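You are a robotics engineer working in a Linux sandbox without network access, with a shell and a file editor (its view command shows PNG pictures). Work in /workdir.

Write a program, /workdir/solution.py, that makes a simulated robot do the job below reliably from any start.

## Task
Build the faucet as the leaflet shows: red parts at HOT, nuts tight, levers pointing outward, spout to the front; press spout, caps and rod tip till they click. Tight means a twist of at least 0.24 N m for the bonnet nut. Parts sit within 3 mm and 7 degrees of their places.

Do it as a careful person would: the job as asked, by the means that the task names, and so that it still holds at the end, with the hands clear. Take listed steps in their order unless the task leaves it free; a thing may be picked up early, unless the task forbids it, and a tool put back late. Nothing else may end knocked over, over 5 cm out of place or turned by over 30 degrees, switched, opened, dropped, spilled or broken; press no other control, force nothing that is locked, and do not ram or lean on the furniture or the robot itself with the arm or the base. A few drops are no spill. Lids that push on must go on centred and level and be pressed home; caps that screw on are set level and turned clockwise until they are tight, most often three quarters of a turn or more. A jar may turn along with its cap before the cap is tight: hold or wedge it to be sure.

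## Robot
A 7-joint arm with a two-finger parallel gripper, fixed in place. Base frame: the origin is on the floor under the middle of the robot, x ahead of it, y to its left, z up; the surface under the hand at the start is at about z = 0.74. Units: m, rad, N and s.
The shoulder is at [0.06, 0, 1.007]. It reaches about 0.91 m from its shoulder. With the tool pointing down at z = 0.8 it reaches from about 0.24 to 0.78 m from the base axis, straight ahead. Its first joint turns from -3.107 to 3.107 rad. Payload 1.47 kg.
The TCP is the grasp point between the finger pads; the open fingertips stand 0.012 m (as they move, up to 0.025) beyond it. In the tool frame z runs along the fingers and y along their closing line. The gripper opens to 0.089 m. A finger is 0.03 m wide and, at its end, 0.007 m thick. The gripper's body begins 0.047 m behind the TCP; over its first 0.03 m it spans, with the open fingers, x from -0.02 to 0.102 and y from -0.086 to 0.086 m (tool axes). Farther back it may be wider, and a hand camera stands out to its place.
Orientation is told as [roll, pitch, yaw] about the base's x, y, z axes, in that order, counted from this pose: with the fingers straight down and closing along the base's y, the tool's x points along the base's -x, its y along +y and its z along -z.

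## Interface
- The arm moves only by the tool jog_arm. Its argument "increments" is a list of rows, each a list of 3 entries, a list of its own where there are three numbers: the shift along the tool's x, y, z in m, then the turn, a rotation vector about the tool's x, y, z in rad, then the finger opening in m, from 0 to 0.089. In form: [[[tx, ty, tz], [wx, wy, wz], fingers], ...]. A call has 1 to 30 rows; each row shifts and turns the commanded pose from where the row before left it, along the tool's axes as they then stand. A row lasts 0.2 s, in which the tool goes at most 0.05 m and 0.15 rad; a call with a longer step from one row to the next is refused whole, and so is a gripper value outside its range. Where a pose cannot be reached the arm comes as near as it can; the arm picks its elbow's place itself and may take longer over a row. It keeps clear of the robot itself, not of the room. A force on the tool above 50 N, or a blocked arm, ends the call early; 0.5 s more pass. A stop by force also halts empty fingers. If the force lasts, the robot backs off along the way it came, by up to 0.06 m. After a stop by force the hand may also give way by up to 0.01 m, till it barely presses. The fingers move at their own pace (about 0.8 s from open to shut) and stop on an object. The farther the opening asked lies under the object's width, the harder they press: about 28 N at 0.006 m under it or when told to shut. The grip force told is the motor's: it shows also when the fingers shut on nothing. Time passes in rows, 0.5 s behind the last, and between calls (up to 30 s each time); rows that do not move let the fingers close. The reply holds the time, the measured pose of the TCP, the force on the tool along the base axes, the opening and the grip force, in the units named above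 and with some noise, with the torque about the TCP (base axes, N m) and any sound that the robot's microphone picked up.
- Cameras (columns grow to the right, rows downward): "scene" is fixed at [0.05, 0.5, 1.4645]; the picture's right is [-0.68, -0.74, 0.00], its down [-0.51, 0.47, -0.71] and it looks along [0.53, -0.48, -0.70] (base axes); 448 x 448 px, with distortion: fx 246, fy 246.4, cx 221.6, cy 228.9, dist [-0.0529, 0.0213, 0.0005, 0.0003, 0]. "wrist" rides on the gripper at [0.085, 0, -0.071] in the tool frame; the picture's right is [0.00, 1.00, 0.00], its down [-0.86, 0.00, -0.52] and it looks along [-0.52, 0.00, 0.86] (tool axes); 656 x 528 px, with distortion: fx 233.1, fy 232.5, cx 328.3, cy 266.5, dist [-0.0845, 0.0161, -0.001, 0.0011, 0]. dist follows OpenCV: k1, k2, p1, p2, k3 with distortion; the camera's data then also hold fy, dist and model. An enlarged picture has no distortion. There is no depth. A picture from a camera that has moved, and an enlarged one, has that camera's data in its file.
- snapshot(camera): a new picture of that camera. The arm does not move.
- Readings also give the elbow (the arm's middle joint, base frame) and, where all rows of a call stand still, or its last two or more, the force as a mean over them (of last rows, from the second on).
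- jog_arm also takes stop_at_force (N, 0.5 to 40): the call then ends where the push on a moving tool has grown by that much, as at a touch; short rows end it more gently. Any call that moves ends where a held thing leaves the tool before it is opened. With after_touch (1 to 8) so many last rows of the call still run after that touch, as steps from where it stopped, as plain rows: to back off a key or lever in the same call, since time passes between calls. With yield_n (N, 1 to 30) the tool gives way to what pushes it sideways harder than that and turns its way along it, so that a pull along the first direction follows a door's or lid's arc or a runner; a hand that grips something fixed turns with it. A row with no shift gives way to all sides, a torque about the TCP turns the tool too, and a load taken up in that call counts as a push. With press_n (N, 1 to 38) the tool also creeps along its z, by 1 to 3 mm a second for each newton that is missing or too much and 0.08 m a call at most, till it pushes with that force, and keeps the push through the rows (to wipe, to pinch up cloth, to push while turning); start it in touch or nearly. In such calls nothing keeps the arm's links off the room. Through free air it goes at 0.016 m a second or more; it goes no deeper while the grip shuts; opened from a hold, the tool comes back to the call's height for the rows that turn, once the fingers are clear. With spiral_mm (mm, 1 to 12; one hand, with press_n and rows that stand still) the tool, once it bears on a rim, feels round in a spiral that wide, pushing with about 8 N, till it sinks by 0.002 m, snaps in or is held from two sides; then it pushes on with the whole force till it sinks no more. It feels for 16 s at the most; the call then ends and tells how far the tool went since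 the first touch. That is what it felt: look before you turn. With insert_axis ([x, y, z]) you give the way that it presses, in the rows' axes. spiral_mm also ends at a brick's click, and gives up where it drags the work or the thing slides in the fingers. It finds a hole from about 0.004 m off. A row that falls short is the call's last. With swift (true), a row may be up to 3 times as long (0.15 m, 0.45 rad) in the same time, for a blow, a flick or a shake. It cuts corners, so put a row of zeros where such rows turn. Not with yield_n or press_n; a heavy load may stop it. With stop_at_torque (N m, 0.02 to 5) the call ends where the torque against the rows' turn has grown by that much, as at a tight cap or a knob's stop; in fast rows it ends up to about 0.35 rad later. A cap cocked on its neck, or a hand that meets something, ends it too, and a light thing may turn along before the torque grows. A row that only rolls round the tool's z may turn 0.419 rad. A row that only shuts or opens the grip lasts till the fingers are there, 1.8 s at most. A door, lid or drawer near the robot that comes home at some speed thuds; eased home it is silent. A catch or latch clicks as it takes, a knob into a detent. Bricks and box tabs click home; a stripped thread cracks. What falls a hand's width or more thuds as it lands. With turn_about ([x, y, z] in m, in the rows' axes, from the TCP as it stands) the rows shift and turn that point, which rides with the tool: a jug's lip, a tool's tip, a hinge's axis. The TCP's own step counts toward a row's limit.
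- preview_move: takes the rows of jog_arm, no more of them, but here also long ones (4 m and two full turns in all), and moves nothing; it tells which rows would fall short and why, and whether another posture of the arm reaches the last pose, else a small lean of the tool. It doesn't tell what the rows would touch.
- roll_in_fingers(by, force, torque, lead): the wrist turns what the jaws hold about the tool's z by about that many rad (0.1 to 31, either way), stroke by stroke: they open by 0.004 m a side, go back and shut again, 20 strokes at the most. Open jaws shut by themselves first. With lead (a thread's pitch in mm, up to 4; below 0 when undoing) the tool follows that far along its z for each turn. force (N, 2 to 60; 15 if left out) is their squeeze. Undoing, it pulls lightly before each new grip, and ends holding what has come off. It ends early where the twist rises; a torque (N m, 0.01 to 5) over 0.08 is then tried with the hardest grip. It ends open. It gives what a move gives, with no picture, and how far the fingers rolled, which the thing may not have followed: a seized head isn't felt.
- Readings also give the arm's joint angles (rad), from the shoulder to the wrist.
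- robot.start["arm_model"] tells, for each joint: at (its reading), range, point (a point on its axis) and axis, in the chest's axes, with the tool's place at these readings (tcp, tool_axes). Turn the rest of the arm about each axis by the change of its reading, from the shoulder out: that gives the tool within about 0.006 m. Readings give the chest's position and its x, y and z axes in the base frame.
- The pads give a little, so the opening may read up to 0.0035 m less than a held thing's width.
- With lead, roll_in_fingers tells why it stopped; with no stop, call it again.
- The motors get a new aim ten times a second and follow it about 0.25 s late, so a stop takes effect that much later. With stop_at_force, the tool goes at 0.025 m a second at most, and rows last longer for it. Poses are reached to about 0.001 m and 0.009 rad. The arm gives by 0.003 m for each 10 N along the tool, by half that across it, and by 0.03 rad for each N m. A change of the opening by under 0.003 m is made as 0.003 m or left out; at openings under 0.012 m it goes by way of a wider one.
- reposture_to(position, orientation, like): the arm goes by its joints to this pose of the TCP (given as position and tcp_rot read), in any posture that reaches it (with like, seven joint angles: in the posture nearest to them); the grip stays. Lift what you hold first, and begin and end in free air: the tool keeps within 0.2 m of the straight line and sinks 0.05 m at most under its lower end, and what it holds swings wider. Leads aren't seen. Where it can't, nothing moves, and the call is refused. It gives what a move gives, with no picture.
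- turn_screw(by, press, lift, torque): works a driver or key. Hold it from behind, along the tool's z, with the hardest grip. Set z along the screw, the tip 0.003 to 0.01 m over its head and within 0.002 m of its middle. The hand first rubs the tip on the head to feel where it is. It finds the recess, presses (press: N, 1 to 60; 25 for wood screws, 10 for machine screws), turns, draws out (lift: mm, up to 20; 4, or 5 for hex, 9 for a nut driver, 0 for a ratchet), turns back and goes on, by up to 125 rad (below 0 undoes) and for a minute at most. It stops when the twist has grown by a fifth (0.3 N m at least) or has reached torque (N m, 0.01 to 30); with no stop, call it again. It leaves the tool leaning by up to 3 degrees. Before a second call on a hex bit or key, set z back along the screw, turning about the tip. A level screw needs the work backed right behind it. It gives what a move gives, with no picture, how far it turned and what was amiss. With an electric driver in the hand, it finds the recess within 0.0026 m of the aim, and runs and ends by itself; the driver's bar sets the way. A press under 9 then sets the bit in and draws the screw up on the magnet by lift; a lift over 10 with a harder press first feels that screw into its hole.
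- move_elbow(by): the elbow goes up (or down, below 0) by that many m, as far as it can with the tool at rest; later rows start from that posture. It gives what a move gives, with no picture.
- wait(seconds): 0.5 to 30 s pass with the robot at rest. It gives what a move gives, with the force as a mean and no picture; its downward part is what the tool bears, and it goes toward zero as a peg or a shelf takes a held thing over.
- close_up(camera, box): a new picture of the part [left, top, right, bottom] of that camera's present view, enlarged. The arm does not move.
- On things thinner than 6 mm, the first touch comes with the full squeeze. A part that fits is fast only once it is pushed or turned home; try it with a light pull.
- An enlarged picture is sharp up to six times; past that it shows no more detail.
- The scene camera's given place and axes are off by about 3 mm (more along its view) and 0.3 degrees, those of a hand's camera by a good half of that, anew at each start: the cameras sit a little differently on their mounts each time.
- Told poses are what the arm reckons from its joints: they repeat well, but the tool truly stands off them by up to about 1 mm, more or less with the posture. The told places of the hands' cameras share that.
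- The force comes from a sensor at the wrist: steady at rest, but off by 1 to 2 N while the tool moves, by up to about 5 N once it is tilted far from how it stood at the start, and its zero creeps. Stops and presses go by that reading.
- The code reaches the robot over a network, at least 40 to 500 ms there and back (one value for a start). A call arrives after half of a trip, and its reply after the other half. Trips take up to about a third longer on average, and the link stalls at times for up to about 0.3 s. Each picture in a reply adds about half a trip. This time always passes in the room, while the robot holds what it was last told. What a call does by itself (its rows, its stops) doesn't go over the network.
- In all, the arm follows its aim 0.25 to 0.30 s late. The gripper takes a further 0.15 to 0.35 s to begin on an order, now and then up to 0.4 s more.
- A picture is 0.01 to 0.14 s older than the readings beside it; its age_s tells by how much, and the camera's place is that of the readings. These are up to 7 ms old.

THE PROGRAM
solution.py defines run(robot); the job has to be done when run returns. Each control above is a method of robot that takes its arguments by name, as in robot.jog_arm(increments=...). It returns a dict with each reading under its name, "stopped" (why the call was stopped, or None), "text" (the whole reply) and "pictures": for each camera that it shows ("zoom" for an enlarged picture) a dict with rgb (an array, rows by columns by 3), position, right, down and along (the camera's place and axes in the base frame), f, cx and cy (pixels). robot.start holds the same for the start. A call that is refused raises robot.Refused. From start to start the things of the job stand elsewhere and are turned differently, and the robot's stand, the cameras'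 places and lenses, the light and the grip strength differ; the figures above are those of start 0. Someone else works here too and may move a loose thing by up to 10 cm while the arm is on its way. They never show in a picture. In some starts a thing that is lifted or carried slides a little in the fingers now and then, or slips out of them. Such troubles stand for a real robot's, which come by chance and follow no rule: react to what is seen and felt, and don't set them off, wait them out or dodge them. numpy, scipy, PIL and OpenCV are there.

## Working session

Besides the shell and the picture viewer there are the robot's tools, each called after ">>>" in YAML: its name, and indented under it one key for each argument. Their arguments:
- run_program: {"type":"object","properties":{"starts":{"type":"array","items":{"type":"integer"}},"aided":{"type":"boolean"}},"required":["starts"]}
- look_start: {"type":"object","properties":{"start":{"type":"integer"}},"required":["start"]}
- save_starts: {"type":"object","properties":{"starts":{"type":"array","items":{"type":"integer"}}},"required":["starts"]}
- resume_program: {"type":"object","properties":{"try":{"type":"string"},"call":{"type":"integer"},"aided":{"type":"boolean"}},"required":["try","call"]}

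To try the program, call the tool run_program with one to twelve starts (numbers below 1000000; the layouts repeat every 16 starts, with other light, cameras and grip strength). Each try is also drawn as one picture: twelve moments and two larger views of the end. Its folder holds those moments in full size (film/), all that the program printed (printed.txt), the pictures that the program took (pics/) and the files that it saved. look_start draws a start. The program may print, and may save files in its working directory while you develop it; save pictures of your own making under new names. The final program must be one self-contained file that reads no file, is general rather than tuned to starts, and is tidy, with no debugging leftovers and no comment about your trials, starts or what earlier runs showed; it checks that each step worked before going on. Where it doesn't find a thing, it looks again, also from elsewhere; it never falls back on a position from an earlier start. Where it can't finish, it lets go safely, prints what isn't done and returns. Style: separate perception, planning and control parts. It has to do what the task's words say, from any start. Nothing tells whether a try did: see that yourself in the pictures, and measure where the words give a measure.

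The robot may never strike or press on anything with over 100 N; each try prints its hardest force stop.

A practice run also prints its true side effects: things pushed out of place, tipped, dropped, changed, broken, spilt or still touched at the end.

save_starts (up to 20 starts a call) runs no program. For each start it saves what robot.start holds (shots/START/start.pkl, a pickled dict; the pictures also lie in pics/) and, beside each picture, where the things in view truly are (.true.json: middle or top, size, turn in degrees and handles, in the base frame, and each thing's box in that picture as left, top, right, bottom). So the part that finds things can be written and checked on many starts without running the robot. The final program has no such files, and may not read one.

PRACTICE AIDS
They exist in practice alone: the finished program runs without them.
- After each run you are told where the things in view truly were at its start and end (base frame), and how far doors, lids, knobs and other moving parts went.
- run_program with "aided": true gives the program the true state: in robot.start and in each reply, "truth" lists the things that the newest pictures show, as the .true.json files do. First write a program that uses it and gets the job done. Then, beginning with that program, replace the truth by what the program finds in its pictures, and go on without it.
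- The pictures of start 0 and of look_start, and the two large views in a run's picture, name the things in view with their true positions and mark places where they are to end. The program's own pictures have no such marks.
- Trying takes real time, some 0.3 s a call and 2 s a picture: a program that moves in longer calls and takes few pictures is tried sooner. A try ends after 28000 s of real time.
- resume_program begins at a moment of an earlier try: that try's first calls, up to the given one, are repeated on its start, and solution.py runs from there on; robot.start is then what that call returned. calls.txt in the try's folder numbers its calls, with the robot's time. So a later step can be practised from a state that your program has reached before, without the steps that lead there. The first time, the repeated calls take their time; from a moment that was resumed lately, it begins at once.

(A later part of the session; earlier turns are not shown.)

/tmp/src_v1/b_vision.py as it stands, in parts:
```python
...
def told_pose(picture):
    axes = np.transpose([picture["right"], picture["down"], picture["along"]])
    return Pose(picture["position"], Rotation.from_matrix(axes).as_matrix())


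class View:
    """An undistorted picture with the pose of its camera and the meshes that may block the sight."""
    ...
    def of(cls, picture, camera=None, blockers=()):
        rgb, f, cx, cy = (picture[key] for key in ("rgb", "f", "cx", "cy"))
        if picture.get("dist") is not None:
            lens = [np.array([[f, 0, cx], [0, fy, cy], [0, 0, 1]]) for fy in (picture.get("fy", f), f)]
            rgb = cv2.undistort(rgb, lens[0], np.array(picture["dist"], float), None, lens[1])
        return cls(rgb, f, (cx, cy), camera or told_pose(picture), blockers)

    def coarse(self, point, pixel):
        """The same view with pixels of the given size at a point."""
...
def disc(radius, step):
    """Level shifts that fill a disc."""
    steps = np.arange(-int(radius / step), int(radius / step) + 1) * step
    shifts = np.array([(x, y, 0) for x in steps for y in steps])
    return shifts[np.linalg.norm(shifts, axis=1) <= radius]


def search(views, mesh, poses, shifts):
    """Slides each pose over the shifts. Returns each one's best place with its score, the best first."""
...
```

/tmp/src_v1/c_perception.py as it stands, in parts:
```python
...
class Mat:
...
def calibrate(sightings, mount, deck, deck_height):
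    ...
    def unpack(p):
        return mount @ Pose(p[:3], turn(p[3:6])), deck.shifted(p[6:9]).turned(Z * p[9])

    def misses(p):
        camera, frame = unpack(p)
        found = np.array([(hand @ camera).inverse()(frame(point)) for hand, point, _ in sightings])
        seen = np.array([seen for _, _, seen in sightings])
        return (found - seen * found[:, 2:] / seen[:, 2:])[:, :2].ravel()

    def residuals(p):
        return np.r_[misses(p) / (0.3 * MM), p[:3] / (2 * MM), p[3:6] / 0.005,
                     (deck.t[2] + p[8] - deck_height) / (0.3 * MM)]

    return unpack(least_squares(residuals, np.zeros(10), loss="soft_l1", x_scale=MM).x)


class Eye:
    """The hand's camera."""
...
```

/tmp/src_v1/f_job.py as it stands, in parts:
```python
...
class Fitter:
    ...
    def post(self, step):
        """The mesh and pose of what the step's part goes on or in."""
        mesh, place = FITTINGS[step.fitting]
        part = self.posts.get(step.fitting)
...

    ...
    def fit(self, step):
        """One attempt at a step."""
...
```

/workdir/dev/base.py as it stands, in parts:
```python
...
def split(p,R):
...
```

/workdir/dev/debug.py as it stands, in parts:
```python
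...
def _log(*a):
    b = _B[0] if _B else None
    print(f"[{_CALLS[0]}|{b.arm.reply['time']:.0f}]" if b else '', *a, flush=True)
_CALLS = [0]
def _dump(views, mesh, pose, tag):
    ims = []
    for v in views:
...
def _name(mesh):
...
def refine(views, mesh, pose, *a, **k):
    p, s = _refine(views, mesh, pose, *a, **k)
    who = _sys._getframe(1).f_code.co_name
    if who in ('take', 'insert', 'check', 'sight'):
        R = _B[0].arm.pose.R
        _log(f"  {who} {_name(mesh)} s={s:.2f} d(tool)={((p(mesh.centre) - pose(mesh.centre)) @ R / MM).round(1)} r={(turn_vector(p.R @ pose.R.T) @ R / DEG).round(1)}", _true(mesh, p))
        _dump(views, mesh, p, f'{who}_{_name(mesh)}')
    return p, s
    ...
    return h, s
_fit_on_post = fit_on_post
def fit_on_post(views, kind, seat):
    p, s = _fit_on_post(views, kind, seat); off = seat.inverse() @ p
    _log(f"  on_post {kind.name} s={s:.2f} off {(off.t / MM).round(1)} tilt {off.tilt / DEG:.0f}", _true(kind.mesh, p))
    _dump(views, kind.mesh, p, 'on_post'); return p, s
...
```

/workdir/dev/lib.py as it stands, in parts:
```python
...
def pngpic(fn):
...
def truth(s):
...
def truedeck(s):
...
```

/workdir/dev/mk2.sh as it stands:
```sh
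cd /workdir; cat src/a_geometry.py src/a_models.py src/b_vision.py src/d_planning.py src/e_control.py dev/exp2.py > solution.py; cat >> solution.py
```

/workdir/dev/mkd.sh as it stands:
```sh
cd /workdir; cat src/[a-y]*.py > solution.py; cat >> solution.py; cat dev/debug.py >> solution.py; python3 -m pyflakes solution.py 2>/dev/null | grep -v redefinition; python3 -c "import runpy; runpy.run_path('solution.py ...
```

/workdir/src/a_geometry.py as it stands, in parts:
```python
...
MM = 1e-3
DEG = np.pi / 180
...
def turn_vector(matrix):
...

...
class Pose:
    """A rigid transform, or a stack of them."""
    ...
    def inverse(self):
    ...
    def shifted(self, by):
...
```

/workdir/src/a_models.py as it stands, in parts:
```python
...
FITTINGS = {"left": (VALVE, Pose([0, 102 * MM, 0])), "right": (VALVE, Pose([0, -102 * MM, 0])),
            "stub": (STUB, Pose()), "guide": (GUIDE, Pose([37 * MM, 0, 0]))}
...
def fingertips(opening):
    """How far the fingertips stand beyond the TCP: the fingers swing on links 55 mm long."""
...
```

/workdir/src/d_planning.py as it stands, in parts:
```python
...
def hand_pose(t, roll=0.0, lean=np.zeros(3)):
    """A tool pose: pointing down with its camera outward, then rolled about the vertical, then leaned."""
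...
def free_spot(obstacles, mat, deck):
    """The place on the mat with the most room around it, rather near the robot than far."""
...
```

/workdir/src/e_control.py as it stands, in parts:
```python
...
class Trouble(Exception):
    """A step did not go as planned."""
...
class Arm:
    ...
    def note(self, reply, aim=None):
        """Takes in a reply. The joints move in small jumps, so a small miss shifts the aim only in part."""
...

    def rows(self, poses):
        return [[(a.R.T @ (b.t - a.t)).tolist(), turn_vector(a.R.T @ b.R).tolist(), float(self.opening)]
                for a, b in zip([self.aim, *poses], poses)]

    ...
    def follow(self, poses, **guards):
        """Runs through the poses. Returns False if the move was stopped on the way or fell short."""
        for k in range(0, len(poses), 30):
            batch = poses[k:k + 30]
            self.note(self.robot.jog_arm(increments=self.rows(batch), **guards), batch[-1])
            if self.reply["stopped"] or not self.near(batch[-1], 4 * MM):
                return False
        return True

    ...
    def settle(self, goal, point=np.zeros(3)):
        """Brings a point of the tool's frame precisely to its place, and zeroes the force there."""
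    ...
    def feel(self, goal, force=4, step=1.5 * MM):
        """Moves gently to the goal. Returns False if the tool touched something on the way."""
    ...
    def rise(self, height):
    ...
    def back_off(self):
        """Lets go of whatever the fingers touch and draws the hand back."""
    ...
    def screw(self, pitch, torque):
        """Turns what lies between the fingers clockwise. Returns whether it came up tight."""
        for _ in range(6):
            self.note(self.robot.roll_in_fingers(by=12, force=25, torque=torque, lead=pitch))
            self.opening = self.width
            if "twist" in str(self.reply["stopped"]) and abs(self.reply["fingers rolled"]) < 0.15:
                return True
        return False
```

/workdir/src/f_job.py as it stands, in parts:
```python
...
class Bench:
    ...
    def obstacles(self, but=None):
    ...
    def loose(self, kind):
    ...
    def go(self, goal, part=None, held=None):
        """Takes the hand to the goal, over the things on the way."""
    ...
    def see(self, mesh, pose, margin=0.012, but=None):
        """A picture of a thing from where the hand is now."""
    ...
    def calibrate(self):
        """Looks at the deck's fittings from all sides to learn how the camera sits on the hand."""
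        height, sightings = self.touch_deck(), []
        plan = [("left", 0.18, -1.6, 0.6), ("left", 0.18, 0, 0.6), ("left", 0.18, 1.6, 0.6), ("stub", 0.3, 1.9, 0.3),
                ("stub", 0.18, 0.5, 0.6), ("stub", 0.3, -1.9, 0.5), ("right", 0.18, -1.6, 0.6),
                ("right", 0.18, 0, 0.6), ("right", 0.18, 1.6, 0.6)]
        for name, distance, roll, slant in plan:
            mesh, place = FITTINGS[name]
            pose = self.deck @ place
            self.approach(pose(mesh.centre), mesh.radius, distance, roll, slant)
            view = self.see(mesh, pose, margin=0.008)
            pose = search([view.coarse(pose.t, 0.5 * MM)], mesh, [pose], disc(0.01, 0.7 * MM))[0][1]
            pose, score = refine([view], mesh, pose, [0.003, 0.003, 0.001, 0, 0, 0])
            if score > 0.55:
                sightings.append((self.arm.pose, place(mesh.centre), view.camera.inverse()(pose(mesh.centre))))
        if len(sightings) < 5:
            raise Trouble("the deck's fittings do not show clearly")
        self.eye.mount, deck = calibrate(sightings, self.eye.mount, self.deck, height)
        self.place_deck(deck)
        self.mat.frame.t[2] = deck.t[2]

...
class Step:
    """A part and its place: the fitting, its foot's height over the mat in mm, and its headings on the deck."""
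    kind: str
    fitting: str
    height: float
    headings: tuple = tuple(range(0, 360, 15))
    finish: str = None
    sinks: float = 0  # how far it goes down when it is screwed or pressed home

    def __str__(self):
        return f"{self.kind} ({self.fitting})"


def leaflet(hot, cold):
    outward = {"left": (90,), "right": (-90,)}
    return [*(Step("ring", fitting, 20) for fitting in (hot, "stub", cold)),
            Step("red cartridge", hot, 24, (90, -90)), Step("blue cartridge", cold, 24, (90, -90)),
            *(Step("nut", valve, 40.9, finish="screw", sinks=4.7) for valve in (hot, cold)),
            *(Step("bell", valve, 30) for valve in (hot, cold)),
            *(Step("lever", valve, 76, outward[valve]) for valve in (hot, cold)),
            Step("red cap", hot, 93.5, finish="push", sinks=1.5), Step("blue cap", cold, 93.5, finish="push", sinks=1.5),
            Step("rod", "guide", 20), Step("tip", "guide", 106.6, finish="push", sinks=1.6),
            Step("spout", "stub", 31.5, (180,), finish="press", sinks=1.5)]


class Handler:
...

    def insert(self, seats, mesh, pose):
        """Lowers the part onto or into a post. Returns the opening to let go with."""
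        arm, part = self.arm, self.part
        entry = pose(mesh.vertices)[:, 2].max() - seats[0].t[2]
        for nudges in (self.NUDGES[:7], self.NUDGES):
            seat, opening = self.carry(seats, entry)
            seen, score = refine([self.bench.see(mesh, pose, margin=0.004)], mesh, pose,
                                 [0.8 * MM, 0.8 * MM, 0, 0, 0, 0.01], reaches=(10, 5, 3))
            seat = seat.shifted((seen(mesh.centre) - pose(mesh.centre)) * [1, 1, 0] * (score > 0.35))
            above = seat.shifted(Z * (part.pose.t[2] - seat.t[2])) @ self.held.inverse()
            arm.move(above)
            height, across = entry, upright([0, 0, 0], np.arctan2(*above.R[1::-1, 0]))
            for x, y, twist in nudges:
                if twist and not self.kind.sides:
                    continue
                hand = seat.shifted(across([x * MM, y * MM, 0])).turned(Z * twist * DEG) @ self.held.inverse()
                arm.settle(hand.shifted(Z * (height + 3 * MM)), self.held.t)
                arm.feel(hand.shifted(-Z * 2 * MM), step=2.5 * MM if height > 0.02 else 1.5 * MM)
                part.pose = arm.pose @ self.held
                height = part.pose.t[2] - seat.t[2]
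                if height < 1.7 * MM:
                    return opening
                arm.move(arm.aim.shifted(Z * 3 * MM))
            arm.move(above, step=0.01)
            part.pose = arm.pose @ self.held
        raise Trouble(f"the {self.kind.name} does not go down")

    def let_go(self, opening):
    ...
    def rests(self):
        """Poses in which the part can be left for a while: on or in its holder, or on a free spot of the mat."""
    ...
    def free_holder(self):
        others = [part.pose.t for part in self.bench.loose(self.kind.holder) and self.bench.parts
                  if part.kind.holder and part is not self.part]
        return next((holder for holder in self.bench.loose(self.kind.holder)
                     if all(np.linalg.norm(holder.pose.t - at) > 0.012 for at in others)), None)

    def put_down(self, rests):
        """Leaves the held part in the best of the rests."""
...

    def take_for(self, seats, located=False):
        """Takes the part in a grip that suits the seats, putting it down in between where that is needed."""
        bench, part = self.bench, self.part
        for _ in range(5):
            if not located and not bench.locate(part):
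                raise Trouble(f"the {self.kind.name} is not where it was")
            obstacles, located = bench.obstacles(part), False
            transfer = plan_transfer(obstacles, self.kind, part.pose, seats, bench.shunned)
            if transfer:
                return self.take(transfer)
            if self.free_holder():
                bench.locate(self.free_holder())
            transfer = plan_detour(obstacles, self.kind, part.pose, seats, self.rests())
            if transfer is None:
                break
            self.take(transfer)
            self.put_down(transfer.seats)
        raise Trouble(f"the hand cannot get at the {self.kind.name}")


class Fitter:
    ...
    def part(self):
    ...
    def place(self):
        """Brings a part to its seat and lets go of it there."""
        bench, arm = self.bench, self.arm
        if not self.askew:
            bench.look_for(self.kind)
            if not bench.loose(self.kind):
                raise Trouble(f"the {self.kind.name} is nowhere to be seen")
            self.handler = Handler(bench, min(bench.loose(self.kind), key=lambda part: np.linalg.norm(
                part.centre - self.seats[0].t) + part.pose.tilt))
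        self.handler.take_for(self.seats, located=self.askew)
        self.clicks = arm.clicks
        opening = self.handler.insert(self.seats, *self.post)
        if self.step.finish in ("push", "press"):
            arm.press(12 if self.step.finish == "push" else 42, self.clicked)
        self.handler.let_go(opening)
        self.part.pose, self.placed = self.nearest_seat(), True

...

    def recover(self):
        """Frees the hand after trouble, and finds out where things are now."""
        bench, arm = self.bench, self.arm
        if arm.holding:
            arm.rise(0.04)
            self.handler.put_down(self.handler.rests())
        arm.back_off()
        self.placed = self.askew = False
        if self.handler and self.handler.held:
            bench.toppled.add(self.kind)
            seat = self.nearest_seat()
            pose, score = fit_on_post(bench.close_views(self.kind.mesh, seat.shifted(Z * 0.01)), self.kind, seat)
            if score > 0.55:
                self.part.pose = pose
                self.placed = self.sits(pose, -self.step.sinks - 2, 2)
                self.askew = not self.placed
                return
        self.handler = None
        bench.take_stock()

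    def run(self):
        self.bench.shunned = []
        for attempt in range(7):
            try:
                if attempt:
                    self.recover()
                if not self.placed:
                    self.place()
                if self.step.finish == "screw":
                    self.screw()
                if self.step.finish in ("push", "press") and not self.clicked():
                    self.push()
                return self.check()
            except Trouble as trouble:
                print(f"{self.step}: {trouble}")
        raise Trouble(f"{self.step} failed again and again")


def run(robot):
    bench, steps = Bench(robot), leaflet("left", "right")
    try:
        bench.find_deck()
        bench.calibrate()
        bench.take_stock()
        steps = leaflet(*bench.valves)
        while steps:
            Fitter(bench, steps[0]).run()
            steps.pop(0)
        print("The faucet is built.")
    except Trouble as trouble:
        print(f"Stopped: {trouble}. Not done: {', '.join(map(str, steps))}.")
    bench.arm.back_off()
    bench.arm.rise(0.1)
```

View /tmp/a.png

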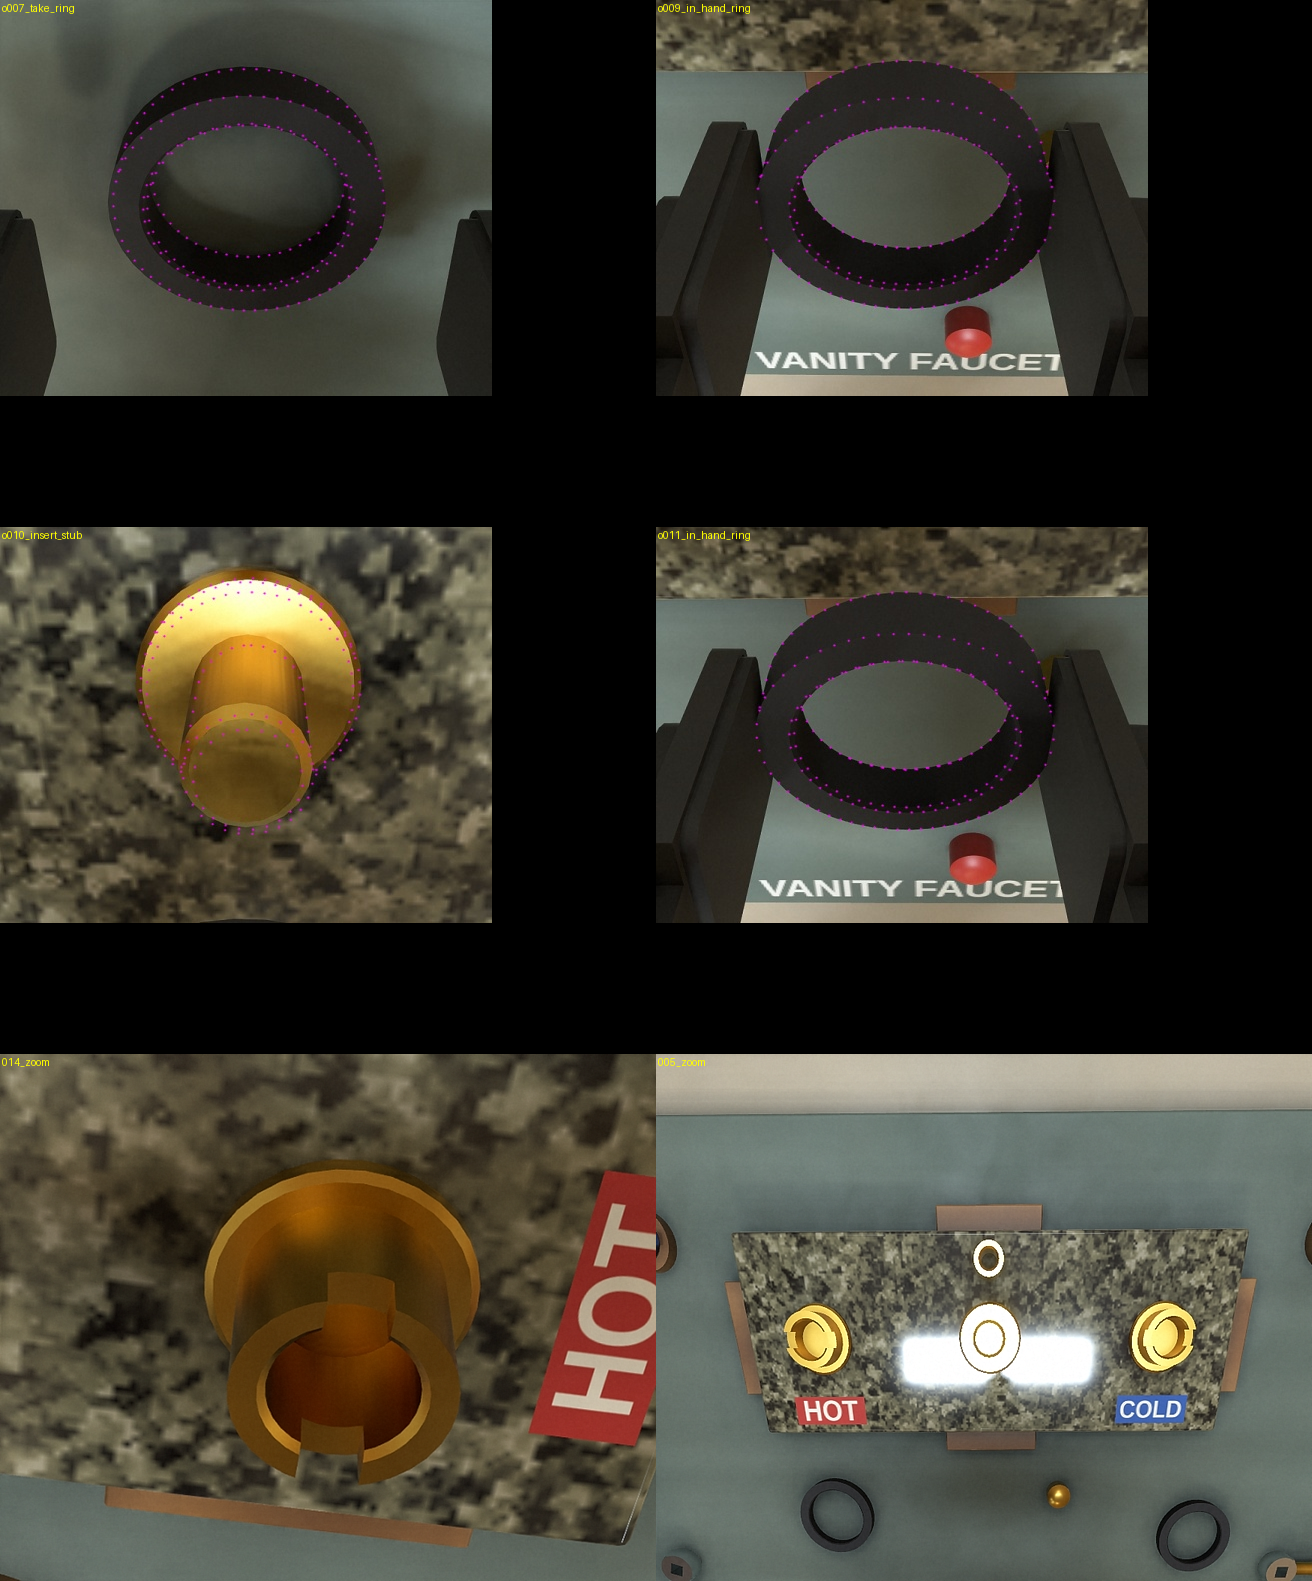

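```bash
cd /workdir; cat > /tmp/q1.py <<'E'
exec(open('/workdir/dev/lib.py').read())
from collections import defaultdict
D=defaultdict(dict)
for s in range(16):
    for t in truth(s):
        if t.get('tilt',0)==0: D[t['name']][s]=tuple(np.round(np.array(t['size'])*1000).astype(int)) if 'size' in t else None
for n,d in D.items():
    print(n, {v:[s for s in d if d[s]==v] for v in set(d.values())})
E
python3 /tmp/q1.py | sed 's/np.int64//g' | cut -c1-420; grep -h "grip " runs/023_start*/printed.txt | grep "of 51"; grep -h "in_hand ring\|insert stub" runs/023_start{5,7,9,12,14,15}/printed.txt | cut -c1-150
```

```text
red cartridge {((26), (18), (73)): [0, 1, 2, 3, 4, 5, 6, 7, 8, 9, 10, 11, 12, 13, 14, 15]}
chrome bell cover {((45), (44), (45)): [0, 1, 2, 3, 4, 5, 6, 7, 8, 9, 10, 11, 12, 13, 14, 15]}
blue cartridge {((26), (18), (73)): [0, 1, 2, 3, 4, 5, 6, 7, 8, 9, 10, 11, 12, 13, 14, 15]}
black base ring {((51), (50), (10)): [0, 1, 2, 3, 4, 5, 6, 7, 8, 9, 10, 11, 12, 13, 14, 15]}
drain lift rod {((8), (8), (90)): [0, 1, 3, 4, 5, 6, 7, 8, 9, 10, 11, 12, 13, 14, 15]}
bonnet nut {((36), (36), (18)): [0, 1, 2, 3, 4, 5, 6, 7, 8, 9, 10, 11, 12, 13, 14, 15]}
red index cap {((18), (18), (13)): [0, 1, 2, 3, 4, 5, 6, 7, 8, 9, 10, 11, 12, 13, 15]}
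blue index cap {((18), (18), (13)): [0, 1, 2, 3, 4, 5, 6, 8, 9, 10, 11, 12, 13, 14, 15]}
brass rod tip {((16), (16), (16)): [0, 1, 2, 3, 4, 5, 6, 7, 8, 9, 10, 11, 12, 13, 14, 15]}
faucet lever {((74), (24), (16)): [1, 2, 3, 4, 5, 6, 7, 8, 9, 10, 11, 12, 13, 14, 15]}
[56|119]     grip 49.9 of 51.0 F [-0.6  0.   1.4] 28.0N
[56|131]     grip 50.4 of 51.0 F [0.1 0.3 0.1] 27.5N
[58|147]     grip 50.0 of 51.0 F [ 0.2 -0.4  1.5] 27.6N
[51|110]     grip 50.4 of 51.0 F [0.1 0.1 0. ] 27.9N
[55|122]     grip 50.8 of 51.0 F [ 0.1 -0.   0.2] 28.1N
[56|140]     grip 50.4 of 51.0 F [-0.   0.1 -0.1] 27.6N
[66|153]     grip 50.6 of 51.0 F [-0.1 -0.1  0.1] 27.5N
[54|114]   in_hand ring s=0.80 d(tool)=[-0.   0.1  0.1] r=[-0.   0.3  0.6] err [1.4 0.4 2.5] tilt 0 yaw 116.0
[55|114]   insert stub s=0.75 d(tool)=[ 0.8 -0.7  0. ] r=[ 0. -0. -0.] 
[145|250]   insert stub s=0.78 d(tool)=[ 1.1  0.4 -0.7] r=[-0. -0. -0.] 
[59|144]   in_hand ring s=0.78 d(tool)=[-0.5 -0.2  0.2] r=[ 0.   0.  -0.1] err [-0.4  0.4 -0.4] tilt 0 yaw 107.0
[60|144]   insert stub s=0.75 d(tool)=[0.  0.4 0. ] r=[-0.   0.  -0.1] 
[143|291]   insert stub s=0.81 d(tool)=[-0.4  0.1  0.4] r=[ 0. -0.  0.] 
[69|157]   in_hand ring s=0.70 d(tool)=[-1.2 -0.1  0.2] r=[-0.2  0.1  0.4] err [-0.1  0.6  0.3] tilt 0 yaw -162.0
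[70|157]   insert stub s=0.81 d(tool)=[-0.4 -0.3 -0.2] r=[ 0.  0. -0.] 
[182|339]   insert stub s=0.70 d(tool)=[ 0.8 -0.5 -0.5] r=[0. 0. 0.] 
[59|123]   in_hand ring s=0.80 d(tool)=[ 0.2 -0.1  0.3] r=[-0.  -0.2  0.6] err [-1.  -0.9 -1.1] tilt 0 yaw 2.0
[60|123]   insert stub s=0.66 d(tool)=[-0.4 -0.7 -0. ] r=[-0.  -0.   0.1] 
[176|329]   insert stub s=0.72 d(tool)=[-1.   0.4  0.7] r=[-0.   0.  -0.1] 
[59|135]   in_hand ring s=0.81 d(tool)=[-0.5  0.1  0.5] r=[-0.  -0.  -0.4] err [-0.7 -0.3 -0.1] tilt 0 yaw -45.0
[60|135]   insert stub s=0.73 d(tool)=[ 0.2  0.1 -0. ] r=[-0.   0.  -0.1] 
[149|272]   insert stub s=0.79 d(tool)=[ 0.4 -0.6  0. ] r=[ 0. -0. -0.] 
[61|153]   in_hand ring s=0.80 d(tool)=[-0.1  0.3 -0.9] r=[-0.1 -0.   0.5] err [-0.2 -0.1  1.5] tilt 0 yaw -13.0
[62|153]   insert stub s=0.72 d(tool)=[-0.1 -0.5  0. ] r=[0. 0. 0.] 
[168|345]   insert stub s=0.77 d(tool)=[ 0.4  0.4 -0. ] r=[ 0. -0.  0.] 
```

```bash
cd /workdir; cat > /tmp/c1.py <<'E'
exec(open('/workdir/dev/lib.py').read())
def load(run):
    fs=sorted(glob.glob(f'/workdir/runs/{run}/pics/*_zoom.png'))
    w=json.load(open(f'/workdir/runs/{run}/pics/000_wrist.json'))
    return [pngpic(f) for f in fs[:10]]
names=["left"]*3+["stub"]*3+["right"]*3
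for run in sys.argv[1:]:
    s=int(run.split('start')[1]); P=load(run)
    d=pickle.load(open(glob.glob(f'/workdir/runs/{run}/o001_survey.pkl')[0],'rb')); deck=Pose(*d['deck'])
    # calibrated camera vs told camera from the first survey picture
    fs=sorted(glob.glob(f'/workdir/runs/{run}/pics/*_zoom.png')); told=told_pose(pngpic(fs[10])); cal=Pose(d['views'][0][3],d['views'][0][4])
    fix=told.inverse()@cal
    print(run,'fix',(fix.t/MM).round(1),(turn_vector(fix.R)/DEG).round(2),'deck err',((deck.t-truedeck(s).t)/MM).round(1))
    out=[]
    for p,n in zip(P[1:],names):
        v=View.of(p,told_pose(p)@fix); mesh,place=FITTINGS[n]; pose=deck@place
        q=search([v.coarse(pose.t,0.5*MM)],mesh,[pose],disc(0.01,0.7*MM))[0][1]
        q,sc=refine([v],mesh,q,[.005,.005,.005,0,0,0],reaches=(10,5,3,3))
        a,b=v.camera.inverse()(q(mesh.centre)),v.camera.inverse()(pose(mesh.centre))
        out.append(f"{(np.linalg.norm(a)-np.linalg.norm(b))/MM:5.1f}({sc:.2f})")
    print('   ',' '.join(out))
E
python3 /tmp/c1.py 023_start{5,6,7,9,12,14,15}
```

```text
023_start5 fix [ 1.3 -3.1  0.6] [-0.15 -0.11 -0.07] deck err [ 0.7 -0.5  0.9]
     -1.7(0.69)  -1.6(0.75)  -2.3(0.73)  -0.9(0.84)  -1.7(0.75)  -1.0(0.82)  -2.2(0.71)  -1.6(0.77)  -2.2(0.74)
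023_start6 fix [0.8 0.6 0.8] [-0.11 -0.18  0.  ] deck err [-0.8  0.2  0.7]
     -2.9(0.69)  -3.5(0.75)  -2.8(0.72)  -1.8(0.82)  -3.2(0.75)  -2.4(0.83)  -2.7(0.72)  -3.3(0.76)  -2.9(0.71)
023_start7 fix [-0.6  1.  -0.2] [ 0.04  0.01 -0.14] deck err [-0.2  0.3  0.1]
      1.5(0.72)   1.0(0.77)   1.2(0.72)   1.2(0.84)   1.1(0.75)   2.5(0.83)   1.7(0.72)   1.2(0.79)   1.2(0.73)
023_start9 fix [-2.8 -0.5 -0.6] [ 0.13 -0.02 -0.02] deck err [-0.1  0.7  0.4]
     -0.2(0.64)   0.0(0.70)   0.4(0.69)  -0.2(0.73)   0.1(0.68)  -0.1(0.78)  -0.2(0.66)  -0.1(0.71)   0.5(0.67)
023_start12 fix [-0.9  0.9  0.2] [-0.    0.13 -0.  ] deck err [-0.2  0.   0.1]
      1.4(0.70)   1.4(0.74)   1.8(0.68)   1.2(0.76)   1.6(0.73)   1.7(0.77)   1.4(0.69)   1.5(0.73)   2.1(0.70)
023_start14 fix [ 0.1  1.4 -0.4] [-0.07 -0.18 -0.1 ] deck err [-0.1 -0.   0. ]
      0.6(0.69)   0.7(0.73)   1.2(0.69)   0.9(0.77)   1.2(0.75)   1.1(0.81)   0.6(0.73)   0.6(0.75)   1.6(0.68)
023_start15 fix [ 2.   1.  -4.2] [-0.02 -0.01 -0.02] deck err [ 0.2 -0.1  0.4]
     -1.0(0.69)  -0.9(0.73)  -1.0(0.70)  -0.8(0.79)  -0.7(0.75)  -0.5(0.81)  -1.3(0.71)  -0.9(0.76)  -1.0(0.69)
```

```bash
cd /workdir; cp -r src /tmp/src_v2; python3 - <<'E'
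import re
def sub(fn,a,b):
    s=open(fn).read(); assert s.count(a)==1,(fn,a,s.count(a)); open(fn,'w').write(s.replace(a,b))
P='src/c_perception.py'; J='src/f_job.py'; C='src/e_control.py'
sub(P,'''    def misses(p):
        camera, frame = unpack(p)
        found = np.array([(hand @ camera).inverse()(frame(point)) for hand, point, _ in sightings])
        seen = np.array([seen for _, _, seen in sightings])
        return (found - seen * found[:, 2:] / seen[:, 2:])[:, :2].ravel()

    def residuals(p):
        return np.r_[misses(p) / (0.3 * MM), p[:3] / (2 * MM), p[3:6] / 0.005,
                     (deck.t[2] + p[8] - deck_height) / (0.3 * MM)]
''','''    def residuals(p):
        camera, frame = unpack(p)
        found = np.array([(hand @ camera).inverse()(frame(point)) for hand, point, _ in sightings])
        seen = np.array([seen for _, _, seen in sightings])
        across, along = found - seen * found[:, 2:] / seen[:, 2:], found[:, 2] / seen[:, 2] - 1
        return np.r_[across[:, :2].ravel() / (0.3 * MM), along / 0.003, p[:3] / (3 * MM), p[3:6] / 0.005,
                     (frame.t[2] - deck_height) / (0.3 * MM)]
''')
sub(J,"pose, score = refine([view], mesh, pose, [0.003, 0.003, 0.001, 0, 0, 0])","pose, score = refine([view], mesh, pose, [0.005, 0.005, 0.005, 0, 0, 0], reaches=(10, 5, 3, 3))")
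sub(J,'''            seen, score = refine([self.bench.see(mesh, pose, margin=0.004)], mesh, pose,
                                 [0.8 * MM, 0.8 * MM, 0, 0, 0, 0.01], reaches=(10, 5, 3))
''','''            seen, score = fit_post(self.bench.see(mesh, pose, margin=0.004), mesh, pose)
''')
sub('src/c_search.py','''def fit_on_post(views''','''def fit_post(view, mesh, pose):
    """The pose of a post whose height is known, and its score."""
    found = search([view.coarse(pose.t, 0.3 * MM)], mesh, [pose], disc(2.5 * MM, 0.3 * MM))[0][1]
    return max((refine([view], mesh, start, [0.8 * MM, 0.8 * MM, 0, 0, 0, 0.01], reaches=(10, 5, 3))
                for start in (pose, found)), key=lambda fit: fit[1])


def fit_on_post(views''')
sub(J,'''    sinks: float = 0  # how far it goes down when it is screwed or pressed home
''','''    sinks: float = 0  # how far it goes down when it is screwed or pressed home
    catches: float = 4  # how far over its place it stops, at the least, when it misses its way
''')
sub(J,'''            *(Step("bell", valve, 30) for valve in (hot, cold)),
            *(Step("lever", valve, 76, outward[valve]) for valve in (hot, cold)),
            Step("red cap", hot, 93.5, finish="push", sinks=1.5), Step("blue cap", cold, 93.5, finish="push", sinks=1.5),
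            Step("rod", "guide", 20), Step("tip", "guide", 106.6, finish="push", sinks=1.6),
            Step("spout", "stub", 31.5, (180,), finish="press", sinks=1.5)]
''','''            *(Step("bell", valve, 30, catches=6) for valve in (hot, cold)),
            *(Step("lever", valve, 76, outward[valve], catches=8) for valve in (hot, cold)),
            Step("red cap", hot, 93.5, finish="push", sinks=1.5, catches=3.5),
            Step("blue cap", cold, 93.5, finish="push", sinks=1.5, catches=3.5),
            Step("rod", "guide", 20, catches=10),
            Step("tip", "guide", 106.6, finish="push", sinks=1.6, catches=3),
            Step("spout", "stub", 31.5, (180,), finish="press", sinks=1.5, catches=8)]
''')
sub(J,'''    def insert(self, seats, mesh, pose):
        """Lowers the part onto or into a post. Returns the opening to let go with."""''','''    def insert(self, seats, mesh, pose, slack=4 * MM):
        """Lowers the part onto or into a post, to within `slack` of a seat. Returns the opening to let go with."""''')
sub(J,"if height < 1.7 * MM:","if height < slack:")
sub(J,"opening = self.handler.insert(self.seats, *self.post)","opening = self.handler.insert(self.seats, *self.post, slack=0.48 * self.step.catches * MM)")
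sub(J,'''        others = [part.pose.t for part in self.bench.loose(self.kind.holder) and self.bench.parts
                  if part.kind.holder and part is not self.part]
        return next((holder for holder in self.bench.loose(self.kind.holder)
                     if all(np.linalg.norm(holder.pose.t - at) > 0.012 for at in others)), None)
''','''        """A holder for this part in which no other part stands, or None."""
        others = [part.pose.t for part in self.bench.parts if part.kind.holder and part is not self.part]
        return next((holder for holder in self.bench.loose(self.kind.holder)
                     if all(np.linalg.norm(holder.pose.t - at) > 0.012 for at in others)), None)
''')
sub(J,'''    def take_for(self''','''    def lay_down(self):
        """Lowers the part onto a free spot of the mat just as it sits in the fingers, and lets go."""
        bench, arm = self.bench, self.arm
        hang = max(self.held(self.kind.mesh.vertices)[:, 2].max(), fingertips(arm.width))
        hand = hand_pose(free_spot(bench.obstacles(self.part), bench.mat, bench.deck) + Z * (hang + 0.02))
        bench.go(hand, self.part, self.held)
        arm.settle(hand)
        arm.feel(hand.shifted(-Z * 0.04), force=2.5)
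        self.part.pose = arm.pose @ self.held
        self.let_go(arm.width + 12 * MM)

    def give_up(self):
        """Gets the part out of the hand without dropping it."""
        self.arm.rise(0.04)
        try:
            self.put_down(self.rests())
        except Trouble:
            if self.arm.holding:
                self.arm.rise(0.04)
                self.lay_down()

    def take_for(self''')
sub(J,'''        if arm.holding:
            arm.rise(0.04)
            self.handler.put_down(self.handler.rests())
        arm.back_off()
''','''        self.free_hand()
''')
sub(J,'''    def recover(self):
        """Frees the hand after trouble, and finds out where things are now."""
        bench, arm = self.bench, self.arm
''','''    def free_hand(self):
        if self.arm.holding:
            self.handler.give_up()
        else:
            self.arm.back_off()

    def recover(self):
        """Frees the hand after trouble, and finds out where things are now."""
        bench = self.bench
''')
sub(J,'''        raise Trouble(f"{self.step} failed again and again")''','''        self.free_hand()
        raise Trouble(f"{self.step} failed again and again")''')
sub(J,'''    bench.arm.back_off()
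    bench.arm.rise(0.1)''','''    bench.arm.rise(0.1)''')
sub(C,'''    def rows(self, poses):''','''    def command(self, control, aim=None, **arguments):
        try:
            self.note(control(**arguments), aim)
        except self.robot.Refused as refusal:
            raise Trouble(f"the robot refused a move ({refusal})") from refusal

    def rows(self, poses):''')
sub(C,"self.note(self.robot.jog_arm(increments=self.rows(batch), **guards), batch[-1])","self.command(self.robot.jog_arm, batch[-1], increments=self.rows(batch), **guards)")
sub(C,"self.note(self.robot.roll_in_fingers(by=12, force=25, torque=torque, lead=pitch))","self.command(self.robot.roll_in_fingers, by=12, force=25, torque=torque, lead=pitch)")
D='dev/debug.py'
sub(D,'''    print(f"[{_CALLS[0]}|{b.arm.reply['time']:.0f}]" if b else '', *a, flush=True)''','''    print(f"[{_CALLS[0]}|{b.arm.reply['time']:.0f}]" if b else '', *a, flush=True, file=open('log.txt', 'a'))''')
sub(D,"if who in ('take', 'insert', 'check', 'sight'):","if who in ('take', 'check', 'sight'):")
sub(D,"_fit_on_post = fit_on_post","""_fit_post = fit_post
def fit_post(view, mesh, pose):
    p, s = _fit_post(view, mesh, pose)
    _log(f"  post {_name(mesh)} s={s:.2f} d(tool)={((p(mesh.centre) - pose(mesh.centre)) @ _B[0].arm.pose.R / MM).round(1)}")
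    _dump([view], mesh, p, 'post_' + _name(mesh)); return p, s
_fit_on_post = fit_on_post""")
E
cat > /tmp/c2.py <<'E'
exec(open('/workdir/dev/lib.py').read())
names=["left"]*3+["stub"]*3+["right"]*3
for run in sys.argv[1:]:
    s=int(run.split('start')[1]); fs=sorted(glob.glob(f'/workdir/runs/{run}/pics/*_zoom.png')); P=[pngpic(f) for f in fs[:11]]
    d=pickle.load(open(f'/workdir/runs/{run}/o001_survey.pkl','rb')); deck=Pose(*d['deck'])
    fix=told_pose(P[10]).inverse()@Pose(d['views'][0][3],d['views'][0][4]); S=[]
    for p,n in zip(P[1:],names):
        v=View.of(p); mesh,place=FITTINGS[n]; pose=deck.shifted([.001,.001,0])@place
        q=search([v.coarse(pose.t,0.5*MM)],mesh,[pose],disc(0.01,0.7*MM))[0][1]
        q,sc=refine([v],mesh,q,[.005,.005,.005,0,0,0],reaches=(10,5,3,3))
        S.append((v.camera,place(mesh.centre),v.camera.inverse()(q(mesh.centre))))
    m,dk=calibrate(S,Pose(),deck,deck.t[2])
    res=np.array([(h@m).inverse()(dk(p))-q for h,p,q in S])/MM
    print(run,'old',(fix.t/MM).round(1),'new',(m.t/MM).round(1),(turn_vector(m.R)/DEG).round(2),'deck err',((dk.t-truedeck(s).t)/MM).round(1),'rms',res.std(0).round(2))
E
python3 /tmp/c2.py 023_start{5,6,7,9,12,14,15}; sh dev/mkd.sh </dev/null
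```

```text
023_start5 old [ 1.3 -3.1  0.6] new [ 0.6 -2.2  2.5] [-0.01 -0.01 -0.04] deck err [-0.  -0.5  0.9] rms [0.07 0.12 0.35]
023_start6 old [0.8 0.6 0.8] new [1.  0.7 3.6] [ 0.09 -0.09  0.22] deck err [-0.   0.3  0.8] rms [0.22 0.39 0.34]
023_start7 old [-0.6  1.  -0.2] new [-0.9 -0.  -1.7] [ 0.03 -0.09  0.05] deck err [0.1 0.9 0.1] rms [0.11 0.12 0.3 ]
023_start9 old [-2.8 -0.5 -0.6] new [-2.2 -1.1 -0.7] [ 0.03  0.06 -0.01] deck err [0.6 0.2 0.4] rms [0.1  0.11 0.15]
023_start12 old [-0.9  0.9  0.2] new [-0.  -0.4 -1.4] [-0.22 -0.04 -0.08] deck err [0.1 0.4 0.1] rms [0.1  0.14 0.25]
023_start14 old [ 0.1  1.4 -0.4] new [ 0.3  0.6 -1.4] [-0.14  0.07  0.01] deck err [ 0.4 -0.8  0. ] rms [0.06 0.1  0.2 ]
023_start15 old [ 2.   1.  -4.2] new [ 1.1  1.1 -3.1] [-0.02  0.27  0.08] deck err [-0.1 -0.7  0.4] rms [0.12 0.11 0.26]
```

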